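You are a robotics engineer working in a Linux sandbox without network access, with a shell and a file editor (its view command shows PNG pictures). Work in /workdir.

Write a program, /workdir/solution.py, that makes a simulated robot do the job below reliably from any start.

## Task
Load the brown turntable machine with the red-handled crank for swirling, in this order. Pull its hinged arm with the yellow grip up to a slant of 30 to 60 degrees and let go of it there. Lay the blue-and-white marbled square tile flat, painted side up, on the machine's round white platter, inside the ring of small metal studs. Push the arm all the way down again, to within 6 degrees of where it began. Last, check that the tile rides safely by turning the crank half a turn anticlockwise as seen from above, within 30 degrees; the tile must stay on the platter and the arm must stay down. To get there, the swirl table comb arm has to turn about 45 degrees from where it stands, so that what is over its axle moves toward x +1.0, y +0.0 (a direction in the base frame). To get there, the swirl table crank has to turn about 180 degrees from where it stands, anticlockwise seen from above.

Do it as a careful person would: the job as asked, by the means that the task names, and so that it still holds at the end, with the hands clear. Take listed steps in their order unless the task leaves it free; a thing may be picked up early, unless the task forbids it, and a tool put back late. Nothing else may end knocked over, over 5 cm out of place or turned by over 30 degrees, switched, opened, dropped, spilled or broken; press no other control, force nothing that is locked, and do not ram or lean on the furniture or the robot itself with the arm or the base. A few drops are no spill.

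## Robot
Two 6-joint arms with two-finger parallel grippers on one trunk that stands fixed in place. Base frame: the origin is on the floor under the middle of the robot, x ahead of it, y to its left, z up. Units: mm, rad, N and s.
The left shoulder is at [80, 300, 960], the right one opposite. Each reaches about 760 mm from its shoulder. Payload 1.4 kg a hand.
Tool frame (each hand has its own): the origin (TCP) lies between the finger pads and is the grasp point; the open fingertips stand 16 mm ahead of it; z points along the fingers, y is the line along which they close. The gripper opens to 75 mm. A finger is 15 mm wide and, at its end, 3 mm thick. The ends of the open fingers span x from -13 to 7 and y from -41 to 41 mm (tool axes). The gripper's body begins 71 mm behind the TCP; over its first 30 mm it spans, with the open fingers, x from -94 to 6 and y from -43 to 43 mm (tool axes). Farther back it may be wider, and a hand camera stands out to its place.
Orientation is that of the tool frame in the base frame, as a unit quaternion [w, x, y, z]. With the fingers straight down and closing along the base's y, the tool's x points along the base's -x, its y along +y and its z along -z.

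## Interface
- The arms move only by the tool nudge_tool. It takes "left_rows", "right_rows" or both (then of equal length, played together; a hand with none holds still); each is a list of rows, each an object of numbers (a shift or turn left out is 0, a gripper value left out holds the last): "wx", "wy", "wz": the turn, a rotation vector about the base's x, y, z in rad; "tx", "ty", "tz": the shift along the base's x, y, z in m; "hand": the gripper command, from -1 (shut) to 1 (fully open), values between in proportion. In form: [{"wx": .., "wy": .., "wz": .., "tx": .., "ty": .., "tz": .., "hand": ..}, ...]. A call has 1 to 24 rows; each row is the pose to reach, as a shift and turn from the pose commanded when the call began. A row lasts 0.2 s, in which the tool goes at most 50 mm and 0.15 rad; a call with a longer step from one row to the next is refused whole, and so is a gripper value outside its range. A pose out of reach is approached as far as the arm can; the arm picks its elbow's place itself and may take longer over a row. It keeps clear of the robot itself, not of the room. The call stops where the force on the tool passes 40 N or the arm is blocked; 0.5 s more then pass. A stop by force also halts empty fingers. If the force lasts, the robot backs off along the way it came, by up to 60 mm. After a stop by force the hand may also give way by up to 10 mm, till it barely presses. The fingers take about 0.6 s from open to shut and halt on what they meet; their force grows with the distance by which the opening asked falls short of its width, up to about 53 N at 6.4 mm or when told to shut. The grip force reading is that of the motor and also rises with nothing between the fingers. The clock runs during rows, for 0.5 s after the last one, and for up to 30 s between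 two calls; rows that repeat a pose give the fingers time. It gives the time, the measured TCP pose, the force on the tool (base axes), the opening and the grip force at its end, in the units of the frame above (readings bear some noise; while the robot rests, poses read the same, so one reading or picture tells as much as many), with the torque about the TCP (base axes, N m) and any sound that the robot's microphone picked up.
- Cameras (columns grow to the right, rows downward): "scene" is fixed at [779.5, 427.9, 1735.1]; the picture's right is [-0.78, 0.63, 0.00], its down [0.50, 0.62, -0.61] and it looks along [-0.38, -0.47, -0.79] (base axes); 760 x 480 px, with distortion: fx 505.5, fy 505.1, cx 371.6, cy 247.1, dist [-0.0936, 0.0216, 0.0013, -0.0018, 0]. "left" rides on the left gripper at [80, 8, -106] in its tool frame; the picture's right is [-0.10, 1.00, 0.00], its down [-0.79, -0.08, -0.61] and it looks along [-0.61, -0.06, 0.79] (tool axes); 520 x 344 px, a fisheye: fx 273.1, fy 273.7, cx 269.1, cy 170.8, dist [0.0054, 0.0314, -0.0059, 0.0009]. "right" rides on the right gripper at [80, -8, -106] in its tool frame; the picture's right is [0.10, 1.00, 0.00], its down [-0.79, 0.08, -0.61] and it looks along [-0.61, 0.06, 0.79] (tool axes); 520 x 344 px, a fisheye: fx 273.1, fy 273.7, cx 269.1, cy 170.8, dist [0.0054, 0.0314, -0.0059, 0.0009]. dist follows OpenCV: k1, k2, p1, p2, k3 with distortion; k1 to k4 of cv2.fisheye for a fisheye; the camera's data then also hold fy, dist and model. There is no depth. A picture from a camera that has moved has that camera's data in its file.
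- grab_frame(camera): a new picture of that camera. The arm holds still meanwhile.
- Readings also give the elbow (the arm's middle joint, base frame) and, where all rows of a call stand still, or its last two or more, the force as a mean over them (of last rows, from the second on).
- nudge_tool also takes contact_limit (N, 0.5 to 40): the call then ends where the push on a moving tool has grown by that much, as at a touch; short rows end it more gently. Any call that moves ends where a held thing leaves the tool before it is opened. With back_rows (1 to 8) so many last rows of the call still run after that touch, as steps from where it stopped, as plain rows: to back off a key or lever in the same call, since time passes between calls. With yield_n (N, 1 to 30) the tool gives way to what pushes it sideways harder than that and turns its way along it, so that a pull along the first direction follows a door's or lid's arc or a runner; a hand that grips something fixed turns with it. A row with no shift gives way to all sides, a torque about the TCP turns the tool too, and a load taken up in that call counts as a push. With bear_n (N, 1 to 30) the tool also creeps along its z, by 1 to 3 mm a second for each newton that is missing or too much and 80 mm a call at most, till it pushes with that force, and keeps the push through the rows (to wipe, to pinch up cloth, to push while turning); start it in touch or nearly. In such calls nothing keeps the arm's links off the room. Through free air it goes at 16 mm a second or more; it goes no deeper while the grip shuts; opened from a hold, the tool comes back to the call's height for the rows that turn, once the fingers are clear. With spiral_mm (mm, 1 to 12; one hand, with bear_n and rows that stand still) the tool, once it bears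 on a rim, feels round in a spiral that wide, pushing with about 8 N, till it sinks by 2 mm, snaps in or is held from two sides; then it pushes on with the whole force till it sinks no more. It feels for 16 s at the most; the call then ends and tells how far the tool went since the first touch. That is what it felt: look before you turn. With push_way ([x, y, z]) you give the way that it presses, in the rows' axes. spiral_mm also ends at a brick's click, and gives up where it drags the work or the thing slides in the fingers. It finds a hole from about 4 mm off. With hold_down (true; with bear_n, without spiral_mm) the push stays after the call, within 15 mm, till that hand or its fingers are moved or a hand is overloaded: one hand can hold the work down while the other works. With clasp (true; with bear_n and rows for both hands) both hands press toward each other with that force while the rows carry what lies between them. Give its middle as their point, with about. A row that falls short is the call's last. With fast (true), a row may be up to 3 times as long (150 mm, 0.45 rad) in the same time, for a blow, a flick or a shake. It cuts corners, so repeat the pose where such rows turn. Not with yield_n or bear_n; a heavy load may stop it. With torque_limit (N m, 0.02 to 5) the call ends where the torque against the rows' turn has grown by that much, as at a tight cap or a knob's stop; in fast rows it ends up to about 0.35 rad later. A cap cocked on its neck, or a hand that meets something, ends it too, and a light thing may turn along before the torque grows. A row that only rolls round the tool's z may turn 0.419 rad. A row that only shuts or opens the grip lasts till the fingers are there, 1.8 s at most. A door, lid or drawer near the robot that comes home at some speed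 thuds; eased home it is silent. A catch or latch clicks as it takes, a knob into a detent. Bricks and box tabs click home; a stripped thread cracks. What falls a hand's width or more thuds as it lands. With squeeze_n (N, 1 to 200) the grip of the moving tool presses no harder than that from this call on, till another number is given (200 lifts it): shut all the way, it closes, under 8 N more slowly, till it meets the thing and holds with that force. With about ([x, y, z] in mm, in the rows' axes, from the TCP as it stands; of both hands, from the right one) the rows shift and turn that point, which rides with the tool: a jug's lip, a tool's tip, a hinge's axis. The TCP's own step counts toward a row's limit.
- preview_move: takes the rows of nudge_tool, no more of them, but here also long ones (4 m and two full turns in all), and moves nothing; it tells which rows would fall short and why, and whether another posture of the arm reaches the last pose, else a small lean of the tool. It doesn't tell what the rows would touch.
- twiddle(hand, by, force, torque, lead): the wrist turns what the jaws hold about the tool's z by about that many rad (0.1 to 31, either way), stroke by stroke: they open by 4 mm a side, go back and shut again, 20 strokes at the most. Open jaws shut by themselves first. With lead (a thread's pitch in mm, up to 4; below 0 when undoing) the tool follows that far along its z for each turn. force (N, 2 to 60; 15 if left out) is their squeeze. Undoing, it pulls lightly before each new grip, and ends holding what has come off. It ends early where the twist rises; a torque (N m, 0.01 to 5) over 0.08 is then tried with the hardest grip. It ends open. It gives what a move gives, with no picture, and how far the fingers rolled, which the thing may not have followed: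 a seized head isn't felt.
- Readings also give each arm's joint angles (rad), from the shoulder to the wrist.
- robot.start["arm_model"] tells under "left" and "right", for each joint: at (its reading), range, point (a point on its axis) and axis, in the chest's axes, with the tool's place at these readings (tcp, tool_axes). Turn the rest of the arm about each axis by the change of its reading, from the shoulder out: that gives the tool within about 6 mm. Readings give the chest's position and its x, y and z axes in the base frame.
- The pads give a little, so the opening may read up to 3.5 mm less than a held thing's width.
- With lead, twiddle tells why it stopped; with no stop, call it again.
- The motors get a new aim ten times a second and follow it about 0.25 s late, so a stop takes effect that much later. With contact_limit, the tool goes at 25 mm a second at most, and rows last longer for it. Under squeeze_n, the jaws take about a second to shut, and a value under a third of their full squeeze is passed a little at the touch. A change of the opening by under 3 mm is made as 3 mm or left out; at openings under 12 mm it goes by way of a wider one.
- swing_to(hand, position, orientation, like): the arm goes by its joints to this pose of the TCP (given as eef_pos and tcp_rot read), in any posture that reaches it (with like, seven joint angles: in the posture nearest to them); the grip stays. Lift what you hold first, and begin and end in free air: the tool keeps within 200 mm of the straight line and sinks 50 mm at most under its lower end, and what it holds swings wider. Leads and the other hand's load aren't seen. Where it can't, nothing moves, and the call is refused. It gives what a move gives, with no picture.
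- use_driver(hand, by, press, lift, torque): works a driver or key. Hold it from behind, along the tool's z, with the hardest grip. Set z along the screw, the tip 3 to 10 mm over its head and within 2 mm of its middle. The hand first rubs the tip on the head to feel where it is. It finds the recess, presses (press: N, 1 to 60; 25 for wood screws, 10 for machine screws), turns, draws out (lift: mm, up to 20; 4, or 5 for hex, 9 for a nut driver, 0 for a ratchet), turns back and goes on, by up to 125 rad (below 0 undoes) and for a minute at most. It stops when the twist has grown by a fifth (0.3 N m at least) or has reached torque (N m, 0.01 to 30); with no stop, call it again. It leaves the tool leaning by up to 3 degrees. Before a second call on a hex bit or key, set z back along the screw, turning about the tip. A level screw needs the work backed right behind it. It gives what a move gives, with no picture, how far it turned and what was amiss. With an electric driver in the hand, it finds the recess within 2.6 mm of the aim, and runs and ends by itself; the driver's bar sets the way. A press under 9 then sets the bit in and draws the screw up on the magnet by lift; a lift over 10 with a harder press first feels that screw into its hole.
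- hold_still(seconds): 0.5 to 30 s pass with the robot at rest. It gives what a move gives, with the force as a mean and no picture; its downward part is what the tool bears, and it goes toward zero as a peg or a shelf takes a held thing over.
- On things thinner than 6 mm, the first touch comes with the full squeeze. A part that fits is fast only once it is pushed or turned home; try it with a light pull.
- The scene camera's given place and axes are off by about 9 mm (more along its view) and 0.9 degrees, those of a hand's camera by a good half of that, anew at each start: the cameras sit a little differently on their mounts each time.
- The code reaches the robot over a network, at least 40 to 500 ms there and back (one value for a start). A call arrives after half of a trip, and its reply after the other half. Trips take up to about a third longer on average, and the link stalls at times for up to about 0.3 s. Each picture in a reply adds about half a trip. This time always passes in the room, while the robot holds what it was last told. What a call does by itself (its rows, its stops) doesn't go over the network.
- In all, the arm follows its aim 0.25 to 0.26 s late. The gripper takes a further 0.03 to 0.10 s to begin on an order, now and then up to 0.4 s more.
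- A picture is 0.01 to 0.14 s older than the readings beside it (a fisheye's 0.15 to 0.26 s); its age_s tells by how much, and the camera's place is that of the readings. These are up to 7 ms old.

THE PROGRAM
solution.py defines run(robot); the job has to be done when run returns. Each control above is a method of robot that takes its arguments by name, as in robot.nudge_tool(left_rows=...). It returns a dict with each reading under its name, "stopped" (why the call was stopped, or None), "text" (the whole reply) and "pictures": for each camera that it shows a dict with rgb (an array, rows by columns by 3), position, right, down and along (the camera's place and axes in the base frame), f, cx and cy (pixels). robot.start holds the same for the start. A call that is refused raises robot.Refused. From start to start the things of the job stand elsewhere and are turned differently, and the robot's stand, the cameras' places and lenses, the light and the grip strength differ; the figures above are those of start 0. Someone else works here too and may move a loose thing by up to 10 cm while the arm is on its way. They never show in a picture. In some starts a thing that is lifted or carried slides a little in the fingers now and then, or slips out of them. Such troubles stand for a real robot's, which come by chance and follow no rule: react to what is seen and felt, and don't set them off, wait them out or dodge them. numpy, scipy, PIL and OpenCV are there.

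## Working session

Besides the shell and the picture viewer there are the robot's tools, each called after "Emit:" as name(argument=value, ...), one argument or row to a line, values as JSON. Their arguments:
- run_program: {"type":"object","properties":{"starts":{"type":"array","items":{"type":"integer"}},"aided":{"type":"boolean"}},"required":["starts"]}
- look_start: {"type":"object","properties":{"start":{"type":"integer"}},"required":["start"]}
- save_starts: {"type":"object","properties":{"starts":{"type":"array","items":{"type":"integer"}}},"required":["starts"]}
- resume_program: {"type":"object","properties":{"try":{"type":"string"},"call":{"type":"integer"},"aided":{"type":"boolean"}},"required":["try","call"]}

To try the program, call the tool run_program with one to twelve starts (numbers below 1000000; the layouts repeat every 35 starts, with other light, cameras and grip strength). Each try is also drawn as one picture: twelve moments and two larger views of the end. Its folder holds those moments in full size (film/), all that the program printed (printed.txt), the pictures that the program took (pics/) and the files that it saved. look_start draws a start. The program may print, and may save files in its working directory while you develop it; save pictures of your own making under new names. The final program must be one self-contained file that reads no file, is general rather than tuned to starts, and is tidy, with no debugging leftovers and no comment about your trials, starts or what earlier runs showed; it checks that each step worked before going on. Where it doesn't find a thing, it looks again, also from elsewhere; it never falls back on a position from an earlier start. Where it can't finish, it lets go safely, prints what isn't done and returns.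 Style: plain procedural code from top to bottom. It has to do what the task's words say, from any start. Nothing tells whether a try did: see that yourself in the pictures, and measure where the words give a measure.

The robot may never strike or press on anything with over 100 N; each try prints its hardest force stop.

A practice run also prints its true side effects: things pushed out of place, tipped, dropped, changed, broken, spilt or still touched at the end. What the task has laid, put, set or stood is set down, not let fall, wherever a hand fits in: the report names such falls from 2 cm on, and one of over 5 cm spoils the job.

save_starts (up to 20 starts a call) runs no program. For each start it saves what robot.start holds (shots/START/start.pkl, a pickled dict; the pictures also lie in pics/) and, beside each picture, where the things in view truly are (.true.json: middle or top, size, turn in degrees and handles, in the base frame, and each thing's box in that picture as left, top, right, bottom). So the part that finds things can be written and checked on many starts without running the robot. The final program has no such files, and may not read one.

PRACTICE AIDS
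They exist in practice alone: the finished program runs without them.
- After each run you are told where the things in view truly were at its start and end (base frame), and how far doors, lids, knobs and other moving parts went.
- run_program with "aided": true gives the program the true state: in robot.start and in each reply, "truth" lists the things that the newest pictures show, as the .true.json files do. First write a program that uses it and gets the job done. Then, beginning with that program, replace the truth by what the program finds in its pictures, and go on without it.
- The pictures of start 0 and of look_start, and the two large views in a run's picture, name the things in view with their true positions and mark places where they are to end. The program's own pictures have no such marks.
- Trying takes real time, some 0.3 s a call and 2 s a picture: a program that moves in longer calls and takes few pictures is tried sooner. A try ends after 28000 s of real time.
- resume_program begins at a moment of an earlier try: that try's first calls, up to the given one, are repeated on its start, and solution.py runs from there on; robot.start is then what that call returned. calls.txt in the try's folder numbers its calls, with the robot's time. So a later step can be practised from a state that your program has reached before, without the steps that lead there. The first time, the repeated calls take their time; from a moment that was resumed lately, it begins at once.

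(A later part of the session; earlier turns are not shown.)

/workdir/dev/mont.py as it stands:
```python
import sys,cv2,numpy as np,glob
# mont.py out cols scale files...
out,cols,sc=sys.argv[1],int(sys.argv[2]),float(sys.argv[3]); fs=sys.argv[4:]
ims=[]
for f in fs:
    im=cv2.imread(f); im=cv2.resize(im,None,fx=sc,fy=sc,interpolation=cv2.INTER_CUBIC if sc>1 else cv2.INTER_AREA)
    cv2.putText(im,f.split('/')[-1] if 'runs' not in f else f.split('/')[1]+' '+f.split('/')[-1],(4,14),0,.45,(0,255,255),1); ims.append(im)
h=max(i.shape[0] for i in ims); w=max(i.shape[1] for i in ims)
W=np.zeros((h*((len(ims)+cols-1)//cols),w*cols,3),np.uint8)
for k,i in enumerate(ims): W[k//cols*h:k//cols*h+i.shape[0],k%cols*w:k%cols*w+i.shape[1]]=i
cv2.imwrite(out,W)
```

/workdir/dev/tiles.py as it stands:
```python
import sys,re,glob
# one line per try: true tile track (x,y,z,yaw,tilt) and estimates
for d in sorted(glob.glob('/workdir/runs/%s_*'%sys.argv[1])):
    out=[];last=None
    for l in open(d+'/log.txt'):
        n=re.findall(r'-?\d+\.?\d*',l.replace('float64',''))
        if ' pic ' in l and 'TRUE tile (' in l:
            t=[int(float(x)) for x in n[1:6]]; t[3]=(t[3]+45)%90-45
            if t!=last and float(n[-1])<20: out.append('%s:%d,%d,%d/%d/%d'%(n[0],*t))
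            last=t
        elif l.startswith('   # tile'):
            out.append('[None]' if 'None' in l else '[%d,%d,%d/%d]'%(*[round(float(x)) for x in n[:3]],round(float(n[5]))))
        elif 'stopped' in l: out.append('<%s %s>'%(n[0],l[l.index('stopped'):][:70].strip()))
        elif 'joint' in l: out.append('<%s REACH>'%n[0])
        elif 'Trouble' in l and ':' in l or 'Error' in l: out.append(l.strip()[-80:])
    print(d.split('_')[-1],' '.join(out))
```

Emit:
run_program(
  starts=[20,22,23,24,25,26,27,28,29,30,31,32],
  aided=true,
)

```text
start 20: the program ran to its end; ended at 209 s after 149 calls; force stops 0; side effects: none; picture: runs/014_start20/film.png
truly, at the start (base frame, mm): swirl table comb arm middle [666.0, 0.0, 982.0], turned to -0.0 degrees (shut 0.0, open 95.0); ceramic tile middle [480.0, 220.0, 887.0], turned -180.0 degrees; swirl table platter top top [610.0, 0.0, 925.0], turned -90.0 degrees; swirl table crank middle [510.0, -231.0, 935.0], turned to 0.0 degrees (shut 0.0, open 360.0); spin art machine power switch middle [408.0, 380.0, 943.0], turned to -0.0 degrees (shut 0.0, open 50.0); spin art machine speed dial middle [409.0, 500.0, 948.0], turned to 0.0 degrees (shut 0.0, open 120.0); tilt table deck middle [618.0, -550.0, 1008.0], turned to 0.0 degrees (shut 0.0, open 28.0); spin art machine platter middle [650.0, 500.0, 1033.0], turned to 0.0 degrees (shut 0.0, open 360.0); swirl table platter middle [610.0, 0.0, 919.0], turned to 0.0 degrees (shut 0.0, open 360.0); spin art machine lid middle [644.0, 499.0, 1076.0], turned to -0.0 degrees (shut 0.0, open 100.0)
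truly, at the end (base frame, mm): swirl table comb arm middle [666.0, 0.0, 982.0], turned to 0.0 degrees (shut 0.0, open 95.0); ceramic tile middle [615.0, 7.0, 928.0], turned -107.0 degrees; swirl table platter top top [610.0, 0.0, 925.0], turned -1.0 degrees; swirl table crank middle [510.0, -213.0, 935.0], turned to 177.8 degrees (shut 0.0, open 360.0); swirl table platter middle [610.0, 0.0, 919.0], turned to 88.9 degrees (shut 0.0, open 360.0); spin art machine power switch middle [408.0, 380.0, 943.0], turned to -0.0 degrees (shut 0.0, open 50.0); spin art machine speed dial middle [409.0, 500.0, 948.0], turned to 0.0 degrees (shut 0.0, open 120.0); spin art machine lid middle [644.0, 499.0, 1076.0], turned to -0.0 degrees (shut 0.0, open 100.0); spin art machine platter middle [650.0, 500.0, 1033.0], turned to 0.0 degrees (shut 0.0, open 360.0); tilt table deck middle [618.0, -550.0, 1008.0], turned to 0.0 degrees (shut 0.0, open 28.0)
truly, parts that move: swirl table comb arm turns from 0 (shut) to 95 (open) degrees: -0 at the start, -0 to 44.5 on the way, 0 at the end; swirl table crank turns from 0 (shut) to 360 (open) degrees: 0 at the start, -0.3 to 177.8 on the way, 177.8 at the end; spin art machine power switch turns from 0 (shut) to 50 (open) degrees: -0 at the start, -0 to -0 on the way, -0 at the end; spin art machine speed dial turns from 0 (shut) to 120 (open) degrees: 0 at the start, 0 to 0 on the way, 0 at the end; tilt table deck turns from 0 (shut) to 28 (open) degrees: 0 at the start, 0 to 0 on the way, 0 at the end; spin art machine platter turns from 0 (shut) to 360 (open) degrees: 0 at the start, 0 to 0 on the way, 0 at the end; swirl table platter turns from 0 (shut) to 360 (open) degrees: 0 at the start, -0.1 to 88.9 on the way, 88.9 at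 the end; spin art machine lid turns from 0 (shut) to 100 (open) degrees: -0 at the start, -0 to -0 on the way, -0 at the end
Done: the tile is on the platter, the arm is down and the crank has made half a turn.

start 22: the program ran to its end; ended at 218 s after 144 calls; force stops 0; side effects: none; picture: runs/014_start22/film.png
truly, at the start (base frame, mm): swirl table comb arm middle [666.0, 100.0, 982.0], turned to -0.0 degrees (shut 0.0, open 95.0); ceramic tile middle [464.0, 320.0, 887.0], turned -180.0 degrees; swirl table platter top top [610.0, 100.0, 925.0], turned -90.0 degrees; swirl table crank middle [510.0, -131.0, 935.0], turned to 0.0 degrees (shut 0.0, open 360.0); spin art machine power switch middle [408.0, 480.0, 943.0], turned to -0.0 degrees (shut 0.0, open 50.0); spin art machine speed dial middle [409.0, 600.0, 948.0], turned to 0.0 degrees (shut 0.0, open 120.0); tilt table deck middle [618.0, -450.0, 1008.0], turned to 0.0 degrees (shut 0.0, open 28.0); swirl table platter middle [610.0, 100.0, 919.0], turned to 0.0 degrees (shut 0.0, open 360.0)
truly, at the end (base frame, mm): swirl table comb arm middle [666.0, 100.0, 982.0], turned to -0.0 degrees (shut 0.0, open 95.0); ceramic tile middle [613.0, 94.0, 928.0], turned -104.0 degrees; swirl table platter top top [610.0, 100.0, 925.0], turned -2.0 degrees; swirl table crank middle [511.0, -113.0, 935.0], turned to 176.5 degrees (shut 0.0, open 360.0); swirl table platter middle [610.0, 100.0, 919.0], turned to 88.2 degrees (shut 0.0, open 360.0); spin art machine power switch middle [408.0, 480.0, 943.0], turned to -0.0 degrees (shut 0.0, open 50.0); spin art machine speed dial middle [409.0, 600.0, 948.0], turned to 0.0 degrees (shut 0.0, open 120.0); spin art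 machine lid middle [644.0, 599.0, 1076.0], turned to -0.0 degrees (shut 0.0, open 100.0); spin art machine platter middle [650.0, 600.0, 1033.0], turned to 0.0 degrees (shut 0.0, open 360.0); tilt table deck middle [618.0, -450.0, 1008.0], turned to 0.0 degrees (shut 0.0, open 28.0)
truly, parts that move: swirl table comb arm turns from 0 (shut) to 95 (open) degrees: -0 at the start, -0 to 43.8 on the way, -0 at the end; swirl table crank turns from 0 (shut) to 360 (open) degrees: 0 at the start, -0.3 to 176.5 on the way, 176.5 at the end; spin art machine power switch turns from 0 (shut) to 50 (open) degrees: -0 at the start, -0 to -0 on the way, -0 at the end; spin art machine speed dial turns from 0 (shut) to 120 (open) degrees: 0 at the start, 0 to 0 on the way, 0 at the end; tilt table deck turns from 0 (shut) to 28 (open) degrees: 0 at the start, 0 to 0 on the way, 0 at the end; swirl table platter turns from 0 (shut) to 360 (open) degrees: 0 at the start, -0.2 to 88.2 on the way, 88.2 at the end; spin art machine lid turns from 0 (shut) to 100 (open) degrees: -0 at the start, -0 to -0 on the way, -0 at the end; spin art machine platter turns from 0 (shut) to 360 (open) degrees: 0 at the start, 0 to 0 on the way, 0 at the end
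Done: the tile is on the platter, the arm is down and the crank has made half a turn.

start 23: the program ran to its end; ended at 182 s after 140 calls; force stops 0; side effects: none; picture: runs/014_start23/film.png
truly, at the start (base frame, mm): swirl table comb arm middle [616.0, 50.0, 982.0], turned to -0.0 degrees (shut 0.0, open 95.0); ceramic tile middle [422.0, 270.0, 887.0], turned -180.0 degrees; swirl table platter top top [560.0, 50.0, 925.0], turned -90.0 degrees; swirl table crank middle [460.0, -181.0, 935.0], turned to 0.0 degrees (shut 0.0, open 360.0); spin art machine power switch middle [358.0, 430.0, 943.0], turned to -0.0 degrees (shut 0.0, open 50.0); swirl table platter middle [560.0, 50.0, 919.0], turned to 0.0 degrees (shut 0.0, open 360.0); tilt table deck middle [568.0, -500.0, 1008.0], turned to 0.0 degrees (shut 0.0, open 28.0); spin art machine platter middle [600.0, 550.0, 1033.0], turned to 0.0 degrees (shut 0.0, open 360.0)
truly, at the end (base frame, mm): swirl table comb arm middle [616.0, 50.0, 982.0], turned to -0.0 degrees (shut 0.0, open 95.0); ceramic tile middle [561.0, 56.0, 928.0], turned -104.0 degrees; swirl table platter top top [560.0, 50.0, 925.0], turned 2.0 degrees; swirl table crank middle [460.0, -163.0, 935.0], turned to 183.0 degrees (shut 0.0, open 360.0); swirl table platter middle [560.0, 50.0, 919.0], turned to 91.5 degrees (shut 0.0, open 360.0); spin art machine power switch middle [358.0, 430.0, 943.0], turned to -0.0 degrees (shut 0.0, open 50.0); spin art machine speed dial middle [359.0, 550.0, 948.0], turned to 0.0 degrees (shut 0.0, open 120.0); spin art machine lid middle [594.0, 549.0, 1076.0], turned to -0.0 degrees (shut 0.0, open 100.0); spin art machine platter middle [600.0, 550.0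, 1033.0], turned to 0.0 degrees (shut 0.0, open 360.0); tilt table deck middle [568.0, -500.0, 1008.0], turned to 0.0 degrees (shut 0.0, open 28.0)
truly, parts that move: swirl table comb arm turns from 0 (shut) to 95 (open) degrees: -0 at the start, -0 to 43.8 on the way, -0 at the end; swirl table crank turns from 0 (shut) to 360 (open) degrees: 0 at the start, -0.3 to 183 on the way, 183 at the end; spin art machine power switch turns from 0 (shut) to 50 (open) degrees: -0 at the start, -0 to -0 on the way, -0 at the end; swirl table platter turns from 0 (shut) to 360 (open) degrees: 0 at the start, -0.1 to 91.5 on the way, 91.5 at the end; tilt table deck turns from 0 (shut) to 28 (open) degrees: 0 at the start, 0 to 0 on the way, 0 at the end; spin art machine platter turns from 0 (shut) to 360 (open) degrees: 0 at the start, 0 to 0 on the way, 0 at the end; spin art machine lid turns from 0 (shut) to 100 (open) degrees: -0 at the start, -0 to -0 on the way, -0 at the end; spin art machine speed dial turns from 0 (shut) to 120 (open) degrees: 0 at the start, 0 to 0 on the way, 0 at the end
Done: the tile is on the platter, the arm is down and the crank has made half a turn.

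start 24: the program ran to its end; ended at 208 s after 142 calls; force stops 0; side effects: none; picture: runs/014_start24/film.png
truly, at the start (base frame, mm): swirl table comb arm middle [616.0, 50.0, 982.0], turned to -0.0 degrees (shut 0.0, open 95.0); ceramic tile middle [412.0, 270.0, 887.0], turned -180.0 degrees; swirl table platter top top [560.0, 50.0, 925.0], turned -90.0 degrees; swirl table crank middle [460.0, -181.0, 935.0], turned to 0.0 degrees (shut 0.0, open 360.0); spin art machine power switch middle [358.0, 430.0, 943.0], turned to -0.0 degrees (shut 0.0, open 50.0); swirl table platter middle [560.0, 50.0, 919.0], turned to 0.0 degrees (shut 0.0, open 360.0); tilt table deck middle [568.0, -500.0, 1008.0], turned to 0.0 degrees (shut 0.0, open 28.0)
truly, at the end (base frame, mm): swirl table comb arm middle [616.0, 50.0, 982.0], turned to -0.0 degrees (shut 0.0, open 95.0); ceramic tile middle [562.0, 42.0, 928.0], turned -109.0 degrees; swirl table platter top top [560.0, 50.0, 925.0], turned -3.0 degrees; swirl table crank middle [461.0, -163.0, 935.0], turned to 173.7 degrees (shut 0.0, open 360.0); swirl table platter middle [560.0, 50.0, 919.0], turned to 86.8 degrees (shut 0.0, open 360.0); spin art machine power switch middle [358.0, 430.0, 943.0], turned to -0.0 degrees (shut 0.0, open 50.0); spin art machine speed dial middle [359.0, 550.0, 948.0], turned to 0.0 degrees (shut 0.0, open 120.0); spin art machine lid middle [594.0, 549.0, 1076.0], turned to -0.0 degrees (shut 0.0, open 100.0); spin art machine platter middle [600.0, 550.0, 1033.0], turned to 0.0 degrees (shut 0.0, open 360.0); tilt table deck middle [568.0, -500.0, 1008.0], turned to 0.0 degrees (shut 0.0, open 28.0)
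truly, parts that move: swirl table comb arm turns from 0 (shut) to 95 (open) degrees: -0 at the start, -0 to 42.9 on the way, -0 at the end; swirl table crank turns from 0 (shut) to 360 (open) degrees: 0 at the start, -0.1 to 173.7 on the way, 173.7 at the end; spin art machine power switch turns from 0 (shut) to 50 (open) degrees: -0 at the start, -0 to -0 on the way, -0 at the end; swirl table platter turns from 0 (shut) to 360 (open) degrees: 0 at the start, 0 to 86.8 on the way, 86.8 at the end; tilt table deck turns from 0 (shut) to 28 (open) degrees: 0 at the start, 0 to 0 on the way, 0 at the end; spin art machine lid turns from 0 (shut) to 100 (open) degrees: -0 at the start, -0 to -0 on the way, -0 at the end; spin art machine platter turns from 0 (shut) to 360 (open) degrees: 0 at the start, 0 to 0 on the way, 0 at the end; spin art machine speed dial turns from 0 (shut) to 120 (open) degrees: 0 at the start, 0 to 0 on the way, 0 at the end
Done: the tile is on the platter, the arm is down and the crank has made half a turn.

start 25: the program ran to its end; ended at 228 s after 150 calls; force stops 0; side effects: none; picture: runs/014_start25/film.png
truly, at the start (base frame, mm): swirl table comb arm middle [616.0, 50.0, 982.0], turned to -0.0 degrees (shut 0.0, open 95.0); ceramic tile middle [433.0, 270.0, 887.0], turned -180.0 degrees; swirl table platter top top [560.0, 50.0, 925.0], turned -90.0 degrees; swirl table crank middle [460.0, -181.0, 935.0], turned to 0.0 degrees (shut 0.0, open 360.0); spin art machine power switch middle [358.0, 430.0, 943.0], turned to -0.0 degrees (shut 0.0, open 50.0); spin art machine speed dial middle [359.0, 550.0, 948.0], turned to 0.0 degrees (shut 0.0, open 120.0); swirl table platter middle [560.0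, 50.0, 919.0], turned to 0.0 degrees (shut 0.0, open 360.0); tilt table deck middle [568.0, -500.0, 1008.0], turned to 0.0 degrees (shut 0.0, open 28.0)
truly, at the end (base frame, mm): swirl table comb arm middle [616.0, 50.0, 982.0], turned to -0.0 degrees (shut 0.0, open 95.0); ceramic tile middle [555.0, 40.0, 928.0], turned -107.0 degrees; swirl table platter top top [560.0, 50.0, 925.0], turned -2.0 degrees; swirl table crank middle [461.0, -163.0, 935.0], turned to 175.7 degrees (shut 0.0, open 360.0); swirl table platter middle [560.0, 50.0, 919.0], turned to 87.8 degrees (shut 0.0, open 360.0); spin art machine power switch middle [358.0, 430.0, 943.0], turned to -0.0 degrees (shut 0.0, open 50.0); spin art machine speed dial middle [359.0, 550.0, 948.0], turned to 0.0 degrees (shut 0.0, open 120.0); spin art machine lid middle [594.0, 549.0, 1076.0], turned to -0.0 degrees (shut 0.0, open 100.0); spin art machine platter middle [600.0, 550.0, 1033.0], turned to 0.0 degrees (shut 0.0, open 360.0); tilt table deck middle [568.0, -500.0, 1008.0], turned to 0.0 degrees (shut 0.0, open 28.0)
truly, parts that move: swirl table comb arm turns from 0 (shut) to 95 (open) degrees: -0 at the start, -0 to 40.9 on the way, -0 at the end; swirl table crank turns from 0 (shut) to 360 (open) degrees: 0 at the start, -0.5 to 175.7 on the way, 175.7 at the end; spin art machine power switch turns from 0 (shut) to 50 (open) degrees: -0 at the start, -0 to -0 on the way, -0 at the end; spin art machine speed dial turns from 0 (shut) to 120 (open) degrees: 0 at the start, 0 to 0 on the way, 0 at the end; swirl table platter turns from 0 (shut) to 360 (open) degrees: 0 at the start, -0.2 to 87.9 on the way, 87.8 at the end; tilt table deck turns from 0 (shut) to 28 (open) degrees: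 0 at the start, 0 to 0 on the way, 0 at the end; spin art machine lid turns from 0 (shut) to 100 (open) degrees: -0 at the start, -0 to -0 on the way, -0 at the end; spin art machine platter turns from 0 (shut) to 360 (open) degrees: 0 at the start, 0 to 0 on the way, 0 at the end
Done: the tile is on the platter, the arm is down and the crank has made half a turn.

start 26: the program ran to its end; ended at 225 s after 155 calls; force stops 0; side effects: none; picture: runs/014_start26/film.png
truly, at the start (base frame, mm): swirl table comb arm middle [616.0, 50.0, 982.0], turned to -0.0 degrees (shut 0.0, open 95.0); ceramic tile middle [424.0, 270.0, 887.0], turned -180.0 degrees; swirl table platter top top [560.0, 50.0, 925.0], turned -90.0 degrees; swirl table crank middle [460.0, -181.0, 935.0], turned to 0.0 degrees (shut 0.0, open 360.0); spin art machine power switch middle [358.0, 430.0, 943.0], turned to -0.0 degrees (shut 0.0, open 50.0); swirl table platter middle [560.0, 50.0, 919.0], turned to 0.0 degrees (shut 0.0, open 360.0); tilt table deck middle [568.0, -500.0, 1008.0], turned to 0.0 degrees (shut 0.0, open 28.0)
truly, at the end (base frame, mm): swirl table comb arm middle [616.0, 50.0, 982.0], turned to -0.0 degrees (shut 0.0, open 95.0); ceramic tile middle [563.0, 46.0, 928.0], turned -106.0 degrees; swirl table platter top top [560.0, 50.0, 925.0], turned -1.0 degrees; swirl table crank middle [460.0, -163.0, 935.0], turned to 178.6 degrees (shut 0.0, open 360.0); swirl table platter middle [560.0, 50.0, 919.0], turned to 89.3 degrees (shut 0.0, open 360.0); spin art machine power switch middle [358.0, 430.0, 943.0], turned to -0.0 degrees (shut 0.0, open 50.0); spin art machine speed dial middle [359.0, 550.0, 948.0], turned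 to 0.0 degrees (shut 0.0, open 120.0); spin art machine lid middle [594.0, 549.0, 1076.0], turned to -0.0 degrees (shut 0.0, open 100.0); spin art machine platter middle [600.0, 550.0, 1033.0], turned to 0.0 degrees (shut 0.0, open 360.0); tilt table deck middle [568.0, -500.0, 1008.0], turned to 0.0 degrees (shut 0.0, open 28.0)
truly, parts that move: swirl table comb arm turns from 0 (shut) to 95 (open) degrees: -0 at the start, -0 to 45 on the way, -0 at the end; swirl table crank turns from 0 (shut) to 360 (open) degrees: 0 at the start, -0.1 to 178.6 on the way, 178.6 at the end; spin art machine power switch turns from 0 (shut) to 50 (open) degrees: -0 at the start, -0 to -0 on the way, -0 at the end; swirl table platter turns from 0 (shut) to 360 (open) degrees: 0 at the start, 0 to 89.3 on the way, 89.3 at the end; tilt table deck turns from 0 (shut) to 28 (open) degrees: 0 at the start, 0 to 0 on the way, 0 at the end; spin art machine lid turns from 0 (shut) to 100 (open) degrees: -0 at the start, -0 to -0 on the way, -0 at the end; spin art machine speed dial turns from 0 (shut) to 120 (open) degrees: 0 at the start, 0 to 0 on the way, 0 at the end; spin art machine platter turns from 0 (shut) to 360 (open) degrees: 0 at the start, 0 to 0 on the way, 0 at the end
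Done: the tile is on the platter, the arm is down and the crank has made half a turn.

start 27: the program ran to its end; ended at 190 s after 142 calls; force stops 0; side effects: none; picture: runs/014_start27/film.png
truly, at the start (base frame, mm): swirl table comb arm middle [616.0, 50.0, 982.0], turned to -0.0 degrees (shut 0.0, open 95.0); ceramic tile middle [438.0, 270.0, 887.0], turned 180.0 degrees; swirl table platter top top [560.0, 50.0, 925.0], turned -90.0 degrees; swirl table crank middle [460.0, -181.0, 935.0], turned to 0.0 degrees (shut 0.0, open 360.0); spin art machine power switch middle [358.0, 430.0, 943.0], turned to -0.0 degrees (shut 0.0, open 50.0); swirl table platter middle [560.0, 50.0, 919.0], turned to 0.0 degrees (shut 0.0, open 360.0); tilt table deck middle [568.0, -500.0, 1008.0], turned to 0.0 degrees (shut 0.0, open 28.0); spin art machine platter middle [600.0, 550.0, 1033.0], turned to 0.0 degrees (shut 0.0, open 360.0)
truly, at the end (base frame, mm): swirl table comb arm middle [616.0, 50.0, 982.0], turned to -0.0 degrees (shut 0.0, open 95.0); ceramic tile middle [558.0, 50.0, 928.0], turned -107.0 degrees; swirl table platter top top [560.0, 50.0, 925.0], turned -2.0 degrees; swirl table crank middle [461.0, -163.0, 935.0], turned to 176.5 degrees (shut 0.0, open 360.0); swirl table platter middle [560.0, 50.0, 919.0], turned to 88.3 degrees (shut 0.0, open 360.0); spin art machine power switch middle [358.0, 430.0, 943.0], turned to -0.0 degrees (shut 0.0, open 50.0); spin art machine speed dial middle [359.0, 550.0, 948.0], turned to 0.0 degrees (shut 0.0, open 120.0); spin art machine lid middle [594.0, 549.0, 1076.0], turned to -0.0 degrees (shut 0.0, open 100.0); spin art machine platter middle [600.0, 550.0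, 1033.0], turned to 0.0 degrees (shut 0.0, open 360.0); tilt table deck middle [568.0, -500.0, 1008.0], turned to 0.0 degrees (shut 0.0, open 28.0)
truly, parts that move: swirl table comb arm turns from 0 (shut) to 95 (open) degrees: -0 at the start, -0 to 42.7 on the way, -0 at the end; swirl table crank turns from 0 (shut) to 360 (open) degrees: 0 at the start, -0.1 to 176.5 on the way, 176.5 at the end; spin art machine power switch turns from 0 (shut) to 50 (open) degrees: -0 at the start, -0 to -0 on the way, -0 at the end; swirl table platter turns from 0 (shut) to 360 (open) degrees: 0 at the start, -0.1 to 88.3 on the way, 88.3 at the end; tilt table deck turns from 0 (shut) to 28 (open) degrees: 0 at the start, 0 to 0 on the way, 0 at the end; spin art machine platter turns from 0 (shut) to 360 (open) degrees: 0 at the start, 0 to 0 on the way, 0 at the end; spin art machine lid turns from 0 (shut) to 100 (open) degrees: -0 at the start, -0 to -0 on the way, -0 at the end; spin art machine speed dial turns from 0 (shut) to 120 (open) degrees: 0 at the start, 0 to 0 on the way, 0 at the end
Done: the tile is on the platter, the arm is down and the crank has made half a turn.

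start 28: the program ran to its end; ended at 218 s after 145 calls; force stops 0; side effects: none; picture: runs/014_start28/film.png
truly, at the start (base frame, mm): swirl table comb arm middle [616.0, 50.0, 982.0], turned to -0.0 degrees (shut 0.0, open 95.0); ceramic tile middle [425.0, 270.0, 887.0], turned -180.0 degrees; swirl table platter top top [560.0, 50.0, 925.0], turned -90.0 degrees; swirl table crank middle [460.0, -181.0, 935.0], turned to 0.0 degrees (shut 0.0, open 360.0); spin art machine power switch middle [358.0, 430.0, 943.0], turned to -0.0 degrees (shut 0.0, open 50.0); spin art machine speed dial middle [359.0, 550.0, 948.0], turned to 0.0 degrees (shut 0.0, open 120.0); swirl table platter middle [560.0, 50.0, 919.0], turned to 0.0 degrees (shut 0.0, open 360.0); tilt table deck middle [568.0, -500.0, 1008.0], turned to 0.0 degrees (shut 0.0, open 28.0)
truly, at the end (base frame, mm): swirl table comb arm middle [616.0, 50.0, 982.0], turned to -0.0 degrees (shut 0.0, open 95.0); ceramic tile middle [559.0, 46.0, 928.0], turned -107.0 degrees; swirl table platter top top [560.0, 50.0, 925.0], turned -3.0 degrees; swirl table crank middle [461.0, -163.0, 935.0], turned to 174.1 degrees (shut 0.0, open 360.0); swirl table platter middle [560.0, 50.0, 919.0], turned to 87.1 degrees (shut 0.0, open 360.0); spin art machine power switch middle [358.0, 430.0, 943.0], turned to -0.0 degrees (shut 0.0, open 50.0); spin art machine speed dial middle [359.0, 550.0, 948.0], turned to 0.0 degrees (shut 0.0, open 120.0); spin art machine lid middle [594.0, 549.0, 1076.0], turned to -0.0 degrees (shut 0.0, open 100.0); spin art machine platter middle [600.0, 550.0, 1033.0], turned to 0.0 degrees (shut 0.0, open 360.0); tilt table deck middle [568.0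, -500.0, 1008.0], turned to 0.0 degrees (shut 0.0, open 28.0)
truly, parts that move: swirl table comb arm turns from 0 (shut) to 95 (open) degrees: -0 at the start, -0 to 43.5 on the way, -0 at the end; swirl table crank turns from 0 (shut) to 360 (open) degrees: 0 at the start, 0 to 174.1 on the way, 174.1 at the end; spin art machine power switch turns from 0 (shut) to 50 (open) degrees: -0 at the start, -0 to -0 on the way, -0 at the end; spin art machine speed dial turns from 0 (shut) to 120 (open) degrees: 0 at the start, 0 to 0 on the way, 0 at the end; swirl table platter turns from 0 (shut) to 360 (open) degrees: 0 at the start, 0 to 87.1 on the way, 87.1 at the end; tilt table deck turns from 0 (shut) to 28 (open) degrees: 0 at the start, 0 to 0 on the way, 0 at the end; spin art machine lid turns from 0 (shut) to 100 (open) degrees: -0 at the start, -0 to -0 on the way, -0 at the end; spin art machine platter turns from 0 (shut) to 360 (open) degrees: 0 at the start, 0 to 0 on the way, 0 at the end
Done: the tile is on the platter, the arm is down and the crank has made half a turn.

start 29: the program ran to its end; ended at 185 s after 141 calls; force stops 0; side effects: none; picture: runs/014_start29/film.png
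truly, at the start (base frame, mm): swirl table comb arm middle [616.0, 50.0, 982.0], turned to -0.0 degrees (shut 0.0, open 95.0); ceramic tile middle [422.0, 270.0, 887.0], turned -180.0 degrees; swirl table platter top top [560.0, 50.0, 925.0], turned -90.0 degrees; swirl table crank middle [460.0, -181.0, 935.0], turned to 0.0 degrees (shut 0.0, open 360.0); spin art machine power switch middle [358.0, 430.0, 943.0], turned to -0.0 degrees (shut 0.0, open 50.0); swirl table platter middle [560.0, 50.0, 919.0], turned to 0.0 degrees (shut 0.0, open 360.0); tilt table deck middle [568.0, -500.0, 1008.0], turned to 0.0 degrees (shut 0.0, open 28.0)
truly, at the end (base frame, mm): swirl table comb arm middle [616.0, 50.0, 982.0], turned to -0.0 degrees (shut 0.0, open 95.0); ceramic tile middle [566.0, 42.0, 928.0], turned -98.0 degrees; swirl table platter top top [560.0, 50.0, 925.0], turned 6.0 degrees; swirl table crank middle [458.0, -164.0, 935.0], turned to 192.6 degrees (shut 0.0, open 360.0); swirl table platter middle [560.0, 50.0, 919.0], turned to 96.3 degrees (shut 0.0, open 360.0); spin art machine power switch middle [358.0, 430.0, 943.0], turned to -0.0 degrees (shut 0.0, open 50.0); spin art machine speed dial middle [359.0, 550.0, 948.0], turned to 0.0 degrees (shut 0.0, open 120.0); spin art machine lid middle [594.0, 549.0, 1076.0], turned to -0.0 degrees (shut 0.0, open 100.0); spin art machine platter middle [600.0, 550.0, 1033.0], turned to 0.0 degrees (shut 0.0, open 360.0); tilt table deck middle [568.0, -500.0, 1008.0], turned to 0.0 degrees (shut 0.0, open 28.0)
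truly, parts that move: swirl table comb arm turns from 0 (shut) to 95 (open) degrees: -0 at the start, -0 to 42.4 on the way, -0 at the end; swirl table crank turns from 0 (shut) to 360 (open) degrees: 0 at the start, 0 to 192.6 on the way, 192.6 at the end; spin art machine power switch turns from 0 (shut) to 50 (open) degrees: -0 at the start, -0 to -0 on the way, -0 at the end; swirl table platter turns from 0 (shut) to 360 (open) degrees: 0 at the start, 0 to 96.3 on the way, 96.3 at the end; tilt table deck turns from 0 (shut) to 28 (open) degrees: 0 at the start, 0 to 0 on the way, 0 at the end; spin art machine lid turns from 0 (shut) to 100 (open) degrees: -0 at the start, -0 to -0 on the way, -0 at the end; spin art machine platter turns from 0 (shut) to 360 (open) degrees: 0 at the start, 0 to 0 on the way, 0 at the end; spin art machine speed dial turns from 0 (shut) to 120 (open) degrees: 0 at the start, 0 to 0 on the way, 0 at the end
Done: the tile is on the platter, the arm is down and the crank has made half a turn.

start 30: the program ran to its end; ended at 214 s after 144 calls; force stops 0; side effects: none; picture: runs/014_start30/film.png
truly, at the start (base frame, mm): swirl table comb arm middle [616.0, 50.0, 982.0], turned to -0.0 degrees (shut 0.0, open 95.0); ceramic tile middle [412.0, 270.0, 887.0], turned -180.0 degrees; swirl table platter top top [560.0, 50.0, 925.0], turned -90.0 degrees; swirl table crank middle [460.0, -181.0, 935.0], turned to 0.0 degrees (shut 0.0, open 360.0); spin art machine power switch middle [358.0, 430.0, 943.0], turned to -0.0 degrees (shut 0.0, open 50.0); swirl table platter middle [560.0, 50.0, 919.0], turned to 0.0 degrees (shut 0.0, open 360.0); tilt table deck middle [568.0, -500.0, 1008.0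], turned to 0.0 degrees (shut 0.0, open 28.0)
truly, at the end (base frame, mm): swirl table comb arm middle [616.0, 50.0, 982.0], turned to -0.0 degrees (shut 0.0, open 95.0); ceramic tile middle [559.0, 49.0, 928.0], turned -106.0 degrees; swirl table platter top top [560.0, 50.0, 925.0], turned -2.0 degrees; swirl table crank middle [461.0, -163.0, 935.0], turned to 175.8 degrees (shut 0.0, open 360.0); swirl table platter middle [560.0, 50.0, 919.0], turned to 87.9 degrees (shut 0.0, open 360.0); spin art machine power switch middle [358.0, 430.0, 943.0], turned to -0.0 degrees (shut 0.0, open 50.0); spin art machine speed dial middle [359.0, 550.0, 948.0], turned to 0.0 degrees (shut 0.0, open 120.0); spin art machine lid middle [594.0, 549.0, 1076.0], turned to -0.0 degrees (shut 0.0, open 100.0); spin art machine platter middle [600.0, 550.0, 1033.0], turned to 0.0 degrees (shut 0.0, open 360.0); tilt table deck middle [568.0, -500.0, 1008.0], turned to 0.0 degrees (shut 0.0, open 28.0)
truly, parts that move: swirl table comb arm turns from 0 (shut) to 95 (open) degrees: -0 at the start, -0 to 44.2 on the way, -0 at the end; swirl table crank turns from 0 (shut) to 360 (open) degrees: 0 at the start, -0.3 to 175.9 on the way, 175.8 at the end; spin art machine power switch turns from 0 (shut) to 50 (open) degrees: -0 at the start, -0 to -0 on the way, -0 at the end; swirl table platter turns from 0 (shut) to 360 (open) degrees: 0 at the start, -0.2 to 88 on the way, 87.9 at the end; tilt table deck turns from 0 (shut) to 28 (open) degrees: 0 at the start, 0 to 0 on the way, 0 at the end; spin art machine lid turns from 0 (shut) to 100 (open) degrees: -0 at the start, -0 to -0 on the way, -0 at the end; spin art machine speed dial turns from 0 (shut) to 120 (open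) degrees: 0 at the start, 0 to 0 on the way, 0 at the end; spin art machine platter turns from 0 (shut) to 360 (open) degrees: 0 at the start, 0 to 0 on the way, 0 at the end
Done: the tile is on the platter, the arm is down and the crank has made half a turn.

start 31: the program ran to its end; ended at 198 s after 141 calls; force stops 0; side effects: none; picture: runs/014_start31/film.png
truly, at the start (base frame, mm): swirl table comb arm middle [616.0, 50.0, 982.0], turned to -0.0 degrees (shut 0.0, open 95.0); ceramic tile middle [433.0, 270.0, 887.0], turned -180.0 degrees; swirl table platter top top [560.0, 50.0, 925.0], turned -90.0 degrees; swirl table crank middle [460.0, -181.0, 935.0], turned to 0.0 degrees (shut 0.0, open 360.0); spin art machine power switch middle [358.0, 430.0, 943.0], turned to -0.0 degrees (shut 0.0, open 50.0); swirl table platter middle [560.0, 50.0, 919.0], turned to 0.0 degrees (shut 0.0, open 360.0); tilt table deck middle [568.0, -500.0, 1008.0], turned to 0.0 degrees (shut 0.0, open 28.0)
truly, at the end (base frame, mm): swirl table comb arm middle [616.0, 50.0, 982.0], turned to -0.0 degrees (shut 0.0, open 95.0); ceramic tile middle [568.0, 47.0, 928.0], turned -108.0 degrees; swirl table platter top top [560.0, 50.0, 925.0], turned -3.0 degrees; swirl table crank middle [461.0, -163.0, 935.0], turned to 174.1 degrees (shut 0.0, open 360.0); swirl table platter middle [560.0, 50.0, 919.0], turned to 87.0 degrees (shut 0.0, open 360.0); spin art machine power switch middle [358.0, 430.0, 943.0], turned to -0.0 degrees (shut 0.0, open 50.0); spin art machine speed dial middle [359.0, 550.0, 948.0], turned to 0.0 degrees (shut 0.0, open 120.0); spin art machine lid middle [594.0, 549.0, 1076.0], turned to -0.0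 degrees (shut 0.0, open 100.0); spin art machine platter middle [600.0, 550.0, 1033.0], turned to 0.0 degrees (shut 0.0, open 360.0); tilt table deck middle [568.0, -500.0, 1008.0], turned to 0.0 degrees (shut 0.0, open 28.0)
truly, parts that move: swirl table comb arm turns from 0 (shut) to 95 (open) degrees: -0 at the start, -0 to 44 on the way, -0 at the end; swirl table crank turns from 0 (shut) to 360 (open) degrees: 0 at the start, 0 to 174.1 on the way, 174.1 at the end; spin art machine power switch turns from 0 (shut) to 50 (open) degrees: -0 at the start, -0 to -0 on the way, -0 at the end; swirl table platter turns from 0 (shut) to 360 (open) degrees: 0 at the start, 0 to 87 on the way, 87 at the end; tilt table deck turns from 0 (shut) to 28 (open) degrees: 0 at the start, 0 to 0 on the way, 0 at the end; spin art machine platter turns from 0 (shut) to 360 (open) degrees: 0 at the start, 0 to 0 on the way, 0 at the end; spin art machine lid turns from 0 (shut) to 100 (open) degrees: -0 at the start, -0 to -0 on the way, -0 at the end; spin art machine speed dial turns from 0 (shut) to 120 (open) degrees: 0 at the start, 0 to 0 on the way, 0 at the end
Done: the tile is on the platter, the arm is down and the crank has made half a turn.

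start 32: the program ran to its end; ended at 263 s after 148 calls; force stops 0; side effects: none; picture: runs/014_start32/film.png
truly, at the start (base frame, mm): swirl table comb arm middle [616.0, 50.0, 982.0], turned to -0.0 degrees (shut 0.0, open 95.0); ceramic tile middle [424.0, 270.0, 887.0], turned -180.0 degrees; swirl table platter top top [560.0, 50.0, 925.0], turned -90.0 degrees; swirl table crank middle [460.0, -181.0, 935.0], turned to 0.0 degrees (shut 0.0, open 360.0); spin art machine power switch middle [358.0, 430.0, 943.0], turned to -0.0 degrees (shut 0.0, open 50.0); swirl table platter middle [560.0, 50.0, 919.0], turned to 0.0 degrees (shut 0.0, open 360.0); tilt table deck middle [568.0, -500.0, 1008.0], turned to 0.0 degrees (shut 0.0, open 28.0)
truly, at the end (base frame, mm): swirl table comb arm middle [616.0, 50.0, 982.0], turned to -0.0 degrees (shut 0.0, open 95.0); ceramic tile middle [560.0, 42.0, 928.0], turned -105.0 degrees; swirl table platter top top [560.0, 50.0, 925.0], turned 0.0 degrees; swirl table crank middle [460.0, -163.0, 935.0], turned to 179.8 degrees (shut 0.0, open 360.0); swirl table platter middle [560.0, 50.0, 919.0], turned to 89.9 degrees (shut 0.0, open 360.0); spin art machine power switch middle [358.0, 430.0, 943.0], turned to -0.0 degrees (shut 0.0, open 50.0); spin art machine speed dial middle [359.0, 550.0, 948.0], turned to 0.0 degrees (shut 0.0, open 120.0); spin art machine lid middle [594.0, 549.0, 1076.0], turned to -0.0 degrees (shut 0.0, open 100.0); spin art machine platter middle [600.0, 550.0, 1033.0], turned to 0.0 degrees (shut 0.0, open 360.0); tilt table deck middle [568.0, -500.0, 1008.0], turned to 0.0 degrees (shut 0.0, open 28.0)
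truly, parts that move: swirl table comb arm turns from 0 (shut) to 95 (open) degrees: -0 at the start, -0 to 42.7 on the way, -0 at the end; swirl table crank turns from 0 (shut) to 360 (open) degrees: 0 at the start, -0.6 to 179.9 on the way, 179.8 at the end; spin art machine power switch turns from 0 (shut) to 50 (open) degrees: -0 at the start, -0 to -0 on the way, -0 at the end; swirl table platter turns from 0 (shut) to 360 (open) degrees: 0 at the start, -0.3 to 89.9 on the way, 89.9 at the end; tilt table deck turns from 0 (shut) to 28 (open) degrees: 0 at the start, 0 to 0 on the way, 0 at the end; spin art machine platter turns from 0 (shut) to 360 (open) degrees: 0 at the start, 0 to 0 on the way, 0 at the end; spin art machine lid turns from 0 (shut) to 100 (open) degrees: -0 at the start, -0 to -0 on the way, -0 at the end; spin art machine speed dial turns from 0 (shut) to 120 (open) degrees: 0 at the start, 0 to 0 on the way, 0 at the end
Done: the tile is on the platter, the arm is down and the crank has made half a turn.
```

```bash
cd /workdir; python3 dev/tiles.py 014; echo; grep -h "holds_tile" runs/014_*/log.txt | cut -c1-170; echo; grep -E "carry_tile|set_tile_down" runs/014_*/log.txt | grep -vE "gap (6\.[0-9]|7[45]\.[0-9]|7\.[0-3])" | cut -c1-200; for s in 29 25 26 32; do echo $s; grep -E "red |yellow " runs/014_start$s/log.txt | cut -c1-100 | tr '\n' ';'; echo; done
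```

```text
start20 3:-130,220,-38/0/0 [-130,220,-37/0] 44:-204,221,-39/1/8 [-205,222,-38/0] [-206,222,-39/1] 55:-194,220,-19/1/22 59:-177,220,61/1/42 62:9,-5,57/-14/42 67:12,-7,35/-15/40 70:7,-5,3/-15/0 [7,-5,4/-16] [6,7,3/-17]
start22 3:-146,220,-38/0/0 [-147,220,-37/0] 43:-200,220,-39/0/5 [-201,220,-38/0] [-200,220,-40/0] 52:-190,219,-20/0/21 56:-175,218,65/-1/42 59:1,-6,62/-13/42 61:-1,-6,36/-13/42 64:-6,-4,3/-13/0 [-5,-4,4/-13] [5,-7,3/-15]
start23 3:-138,220,-38/0/0 [-139,220,-37/0] 41:-201,221,-39/0/5 [-202,222,-38/0] [-204,224,-37/0] 50:-191,220,-19/1/22 54:-173,218,65/-1/41 57:9,-2,60/-14/41 59:8,-1,36/-14/41 62:6,-1,3/-16/0 [6,-2,4/-16] [3,5,3/-15]
start24 3:-148,220,-38/0/0 [-149,220,-37/0] 43:-205,220,-39/0/8 [-207,220,-38/0] [-204,219,-42/0] 52:-195,219,-16/0/25 56:-179,218,71/0/42 59:0,-6,66/-14/42 61:-3,-6,37/-14/43 64:-8,-3,3/-15/0 [-7,-3,4/-16] [4,-9,3/-19]
start25 3:-127,220,-38/0/0 [-128,220,-39/0] 48:-203,221,-39/0/8 [-204,221,-38/-1] [-198,218,-42/0] 59:-193,220,-16/1/25 63:-176,219,66/0/44 66:0,1,64/-15/44 68:-2,1,38/-15/44 71:-10,4,3/-15/0 [-10,4,4/-15] [-3,-11,3/-18]
start26 3:-136,220,-38/0/0 [-137,220,-38/0] 41:-204,222,-39/0/8 [-205,223,-38/0] [-206,224,-39/0] 52:-193,221,-18/0/23 56:-179,220,61/0/42 59:3,-5,60/-13/41 61:0,-5,37/-14/42 64:-4,-3,3/-15/0 [-3,-3,4/-16] [4,-4,3/-17]
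start27 3:-122,220,-38/0/0 [-123,221,-37/0] 42:-202,221,-39/0/5 [-204,222,-38/0] [-205,223,-38/0] 51:-193,220,-20/0/20 55:-176,220,66/-1/41 58:8,0,63/-13/41 60:5,0,36/-13/41 63:0,2,3/-15/0 [1,1,4/-16] [0,0,3/-17]
start28 3:-135,220,-38/0/0 [-136,220,-37/0] 43:-198,221,-39/1/5 [-200,221,-38/0] [-198,221,-39/0] 52:-188,220,-18/1/23 56:-172,220,65/1/42 59:4,-3,60/-14/42 61:3,-3,36/-14/42 64:-4,0,3/-14/0 [-3,0,4/-14] [1,-4,3/-17]
start29 3:-138,220,-38/0/0 [-139,220,-38/0] 43:-203,222,-39/1/8 [-204,222,-38/0] [-204,223,-40/0] 52:-194,221,-17/1/25 56:-179,221,66/0/43 59:-1,-9,66/-14/41 62:-3,-7,37/-13/42 65:-9,-5,3/-15/0 [-8,-6,4/-15] [9,-9,2/-9]
start30 3:-148,220,-38/0/0 [-149,220,-37/0] 41:-201,220,-39/1/5 [-202,221,-38/1] [-203,222,-39/0] 52:-190,220,-20/1/21 56:-175,219,65/1/42 59:7,-1,62/-12/41 61:5,0,37/-12/42 64:-1,1,3/-14/0 [-1,1,4/-14] [0,-1,3/-16]
start31 3:-127,220,-38/0/0 [-128,220,-37/0] 42:-206,223,-40/0/8 [-207,224,-38/0] [-207,225,-40/0] 53:-195,221,-19/1/22 57:-176,220,62/1/42 60:4,-11,60/-13/41 62:3,-11,36/-13/41 65:-3,-8,3/-15/0 [-2,-8,4/-15] [9,-4,3/-18]
start32 3:-136,220,-38/0/0 [-138,220,-36/0] 44:-201,221,-39/1/5 [-203,221,-38/0] [-202,220,-40/0] 55:-191,220,-19/0/22 59:-174,219,68/-1/42 62:0,-3,63/-15/42 64:-3,-2,37/-15/43 67:-8,0,3/-15/0 [-7,0,4/-15] [2,-9,2/-16]


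runs/014_start24/log.txt: 54  78.0 l carry_tile/load_tile     n 5 lead[ 4.9 -1.2 10.6] -> [-213.9  228.6   84.7] F[ 0.5 -0.1 -4.2] gap 10.9 1N  
29
   # yellow (-1.0, array([ 0. , -0.2,  0.3]));   # yellow (42.0, array([-0. ,  0. ,  0.2]));   # yellow (42.0, array([-0.2, -0.4,  0.7]));   # yellow (-1.0, array([-0.1, -0.2, -0.1]));   # red (14.0, array([ 1.5, -5.7,  4.6]));   # red (58.0, array([-0.4,  0.6, -0.8]));   # red (126.0, array([-0.7, -0.3, -0.9]));   # red (194.0, array([0. , 0.7, 0.1]));   # yellow (-1.0, array([-0.2, -0.1, -0.3]));
25
   # yellow (-1.0, array([-0.3, -0.6,  0. ]));   # yellow None;   # yellow (41.0, array([-0.3, -1.3,  0.2]));   # yellow (39.0, array([0.2, 0.4, 0.3]));   # yellow (-1.0, array([-0.1, -0.3,  0.3]));   # red (0.0, array([ 0. ,  0.9, -0.3]));   # red (57.0, array([-0.7,  0.4, -1.1]));   # red (117.0, array([-0.7, -0.6, -0.9]));   # red (177.0, array([-0.1,  0.7, -0. ]));   # yellow (-1.0, array([-0.2, -0.1, -0.2]));
26
   # yellow (-1.0, array([-0.3, -0.6,  0.2]));   # yellow (44.0, array([-0. ,  0. ,  0.5]));   # yellow (44.5, array([-0.2, -0.3,  0.3]));   # yellow (-1.0, array([-0.1, -0.1, -0. ]));   # red (1.0, array([-0.2,  0.7, -0.4]));   # red (57.0, array([-0.5,  0.5, -0.8]));   # red (108.0, array([-0.6, -0.4, -0.8]));   # red (137.0, array([-0.5, -0.4, -0.6]));   # red (179.0, array([-0. ,  0.9,  0.1]));   # yellow (-1.0, array([-0.3, -0.2, -0.3]));
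32
   # yellow (-1.0, array([-0.1, -0.6,  0.6]));   # yellow (42.5, array([-0.5, -0.9,  0.4]));   # yellow (42.5, array([-0.5, -0.8,  0.5]));   # yellow (-1.0, array([-0.1, -0.5,  0.6]));   # red (0.0, array([ 0.1,  0.5, -0.2]));   # red (56.0, array([-0.5,  0.6, -0.8]));   # red (112.0, array([-0.6, -0.6, -0.7]));   # red (181.0, array([-0.1,  0.5, -0. ]));   # yellow (-1.0, array([-0. , -0.1,  0.1]));
```

```bash
cd /workdir; grep -B8 -m1 "# red" runs/014_start29/log.txt | cut -c1-190; grep -B5 -A5 "yellow None" runs/014_start25/log.txt | cut -c1-190; ls runs/014_start29/pics/*right.png runs/014_start25/pics/0[0-4]*left.png | xargs -n1 basename | tr '\n' ' '
```

```text
   # yellow (-1.0, array([-0.1, -0.2, -0.1]))
 88 117.7 r travel/raise_hand        n 5 lead[ 0.4 -2.2  3.9] -> [-272.6 -346.5   86.1] F[-1.7 -0.7 -3.5] gap 75.0 0N  
 90 pic right TRUE tile (array([-9., -5.,  3.]), 165.0, 0) comb -0.0 crank 0.0
 91 120.5 r travel/raise_hand        n 5 lead[ 1.7 -2.5  1.2] -> [-273.9 -197.5  123.8] F[-2.  -2.5 -4.9] gap 75.0 0N  
 93 pic right TRUE tile (array([-9., -5.,  3.]), 165.0, 0) comb -0.0 crank 0.0
 94 123.4 r travel/survey/crank_angl n 5 lead[ 3.2  2.2 -0.9] -> [-153.2 -147.3  130.9] F[-1.1 -0.9 -0.6] gap 75.0 0N  
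 96 pic right TRUE tile (array([-9., -5.,  3.]), 165.0, 0) comb -0.0 crank 0.0
   # look right True 105/0.60 rot [-2.2 -4.1  2.5] pos [ 2.8  6.8 21.1] mount [ 74.8  -7.4 -97.7]
   # red (14.0, array([ 1.5, -5.7,  4.6]))
 21  32.7 l set_fingers/let_go/swing n 2 lead[0.1 1.2 0.5] -> [ 67.1  -6.3 192.8] F[ 2.  -1.   2.5] gap 75.1 0N  
 22  34.4 l let_go/swing_comb/set_co n 4 lead[-3.3 -2.7  1.9] -> [  4.   13.6 204.7] F[ 5.2 -2.   2.3] gap 75.1 0N  
 23  37.2 l travel/survey/comb_angle n 9 lead[ 0.2  1.7 -1. ] -> [-150.2  118.3  131. ] F[-5.6  3.  -4.5] gap 75.1 0N  
 25 pic left TRUE tile (array([-127.,  220.,  -38.]), -180.0, 0) comb 40.9 crank 0.0
   # look left True 125/0.73 125/0.73 rot [-3.6 -2.7  5.3] pos [-14.  -25.4  22.3] mount [  82.7    5.4 -115.4]
   # yellow None
 26  40.5 l travel/survey/comb_angle n 3 lead[ 0.1 -2.8  1.2] -> [-160.1   62.8  133.8] F[-5.   3.7 -4.8] gap 75.1 0N  
 28 pic left TRUE tile (array([-127.,  220.,  -38.]), -180.0, 0) comb 40.9 crank 0.0
   # look left True 123/0.72 123/0.72 rot [-4.5 -3.   5.2] pos [-13.4 -28.2  20.5] mount [  82.7    5.4 -115.4]
   # yellow (41.0, array([-0.3, -1.3,  0.2]))
 29  44.7 l travel/search_tile/load_ n 6 lead[-1.6 -1.9 -1.1] -> [-173.4  206.9   71.1] F[ 2.6 -1.4  2.7] gap 75.1 0N  
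000_left.png 003_left.png 007_left.png 011_left.png 014_left.png 031_left.png 035_left.png 039_left.png 000_right.png 110_right.png 113_right.png 117_right.png 120_right.png 132_right.png 136_right.png 147_right.png 151_right.png 162_right.png 
```

```bash
cd /workdir; python3 dev/mont.py /tmp/m.png 2 1.4 runs/014_start29/pics/117_right.png runs/014_start29/pics/120_right.png runs/014_start25/pics/031_left.png runs/014_start25/pics/035_left.png; cat dev/lib.py | head -40
```

```text
import json,pickle,numpy as np,cv2
from scipy.spatial.transform import Rotation as Rot
from scipy.optimize import least_squares
np.set_printoptions(precision=2,suppress=True,linewidth=170)
def start(s): return pickle.load(open(f'/workdir/shots/{s}/start.pkl','rb'))
def truth(s): return {x['name']:x for x in json.load(open(f'/workdir/shots/{s}/pics/000_scene.true.json'))['things']}
def loadpic(p):
    c=json.load(open(p[:-4]+'.json'))
    for k in ['position','right','down','along','dist']: c[k]=np.array(c[k],float)
    c['rgb']=cv2.imread(p)[:,:,::-1].copy()
    return c
def camR(c):
    M=np.array([c['right'],c['down'],c['along']]).T
    u,s,v=np.linalg.svd(M); return u@v
def projc(c,X):
    X=np.atleast_2d(X); k=c['dist']
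    if c['model']=='fisheye':
        r=np.hypot(X[:,0],X[:,1])+1e-9; th=np.arctan2(r,X[:,2]); t2=th*th
        d=th*(1+t2*(k[0]+t2*(k[1]+t2*(k[2]+t2*k[3]))))
        x,y=X[:,0]/r*d,X[:,1]/r*d
    else:
        a,b=X[:,0]/X[:,2],X[:,1]/X[:,2]; r2=a*a+b*b
        g=1+r2*(k[0]+r2*(k[1]+r2*k[4]))
        x=a*g+2*k[2]*a*b+k[3]*(r2+2*a*a); y=b*g+k[2]*(r2+2*b*b)+2*k[3]*a*b
    return np.c_[c['f']*x+c['cx'],c['fy']*y+c['cy']]
def proj(c,X,R=None,t=None):
    R=camR(c) if R is None else R; t=c['position'] if t is None else t
    return projc(c,(np.atleast_2d(X)-t)@R)
def rayc(c,uv):
    uv=np.atleast_2d(uv).astype(float); K=np.array([[c['f'],0,c['cx']],[0,c['fy'],c['cy']],[0,0,1]])
    if c['model']=='fisheye': n=cv2.fisheye.undistortPoints(uv[:,None],K,c['dist'][:4])[:,0]
    else: n=cv2.undistortPoints(uv[:,None],K,c['dist'])[:,0]
    d=np.c_[n,np.ones(len(n))]; return d/np.linalg.norm(d,axis=1)[:,None]
def onz(c,uv,z,R=None,t=None):
    R=camR(c) if R is None else R; t=c['position'] if t is None else t
    d=rayc(c,uv)@R.T; return t+d*((z-t[2])/d[:,2])[:,None]
MODEL=start(0)['arm_model']
J=[0,1,3,4,5,6]
def fk(h,q,pts=False):
    m=MODEL[h]; R=np.eye(3); t=np.array([0,0,960.]); P=[]
```

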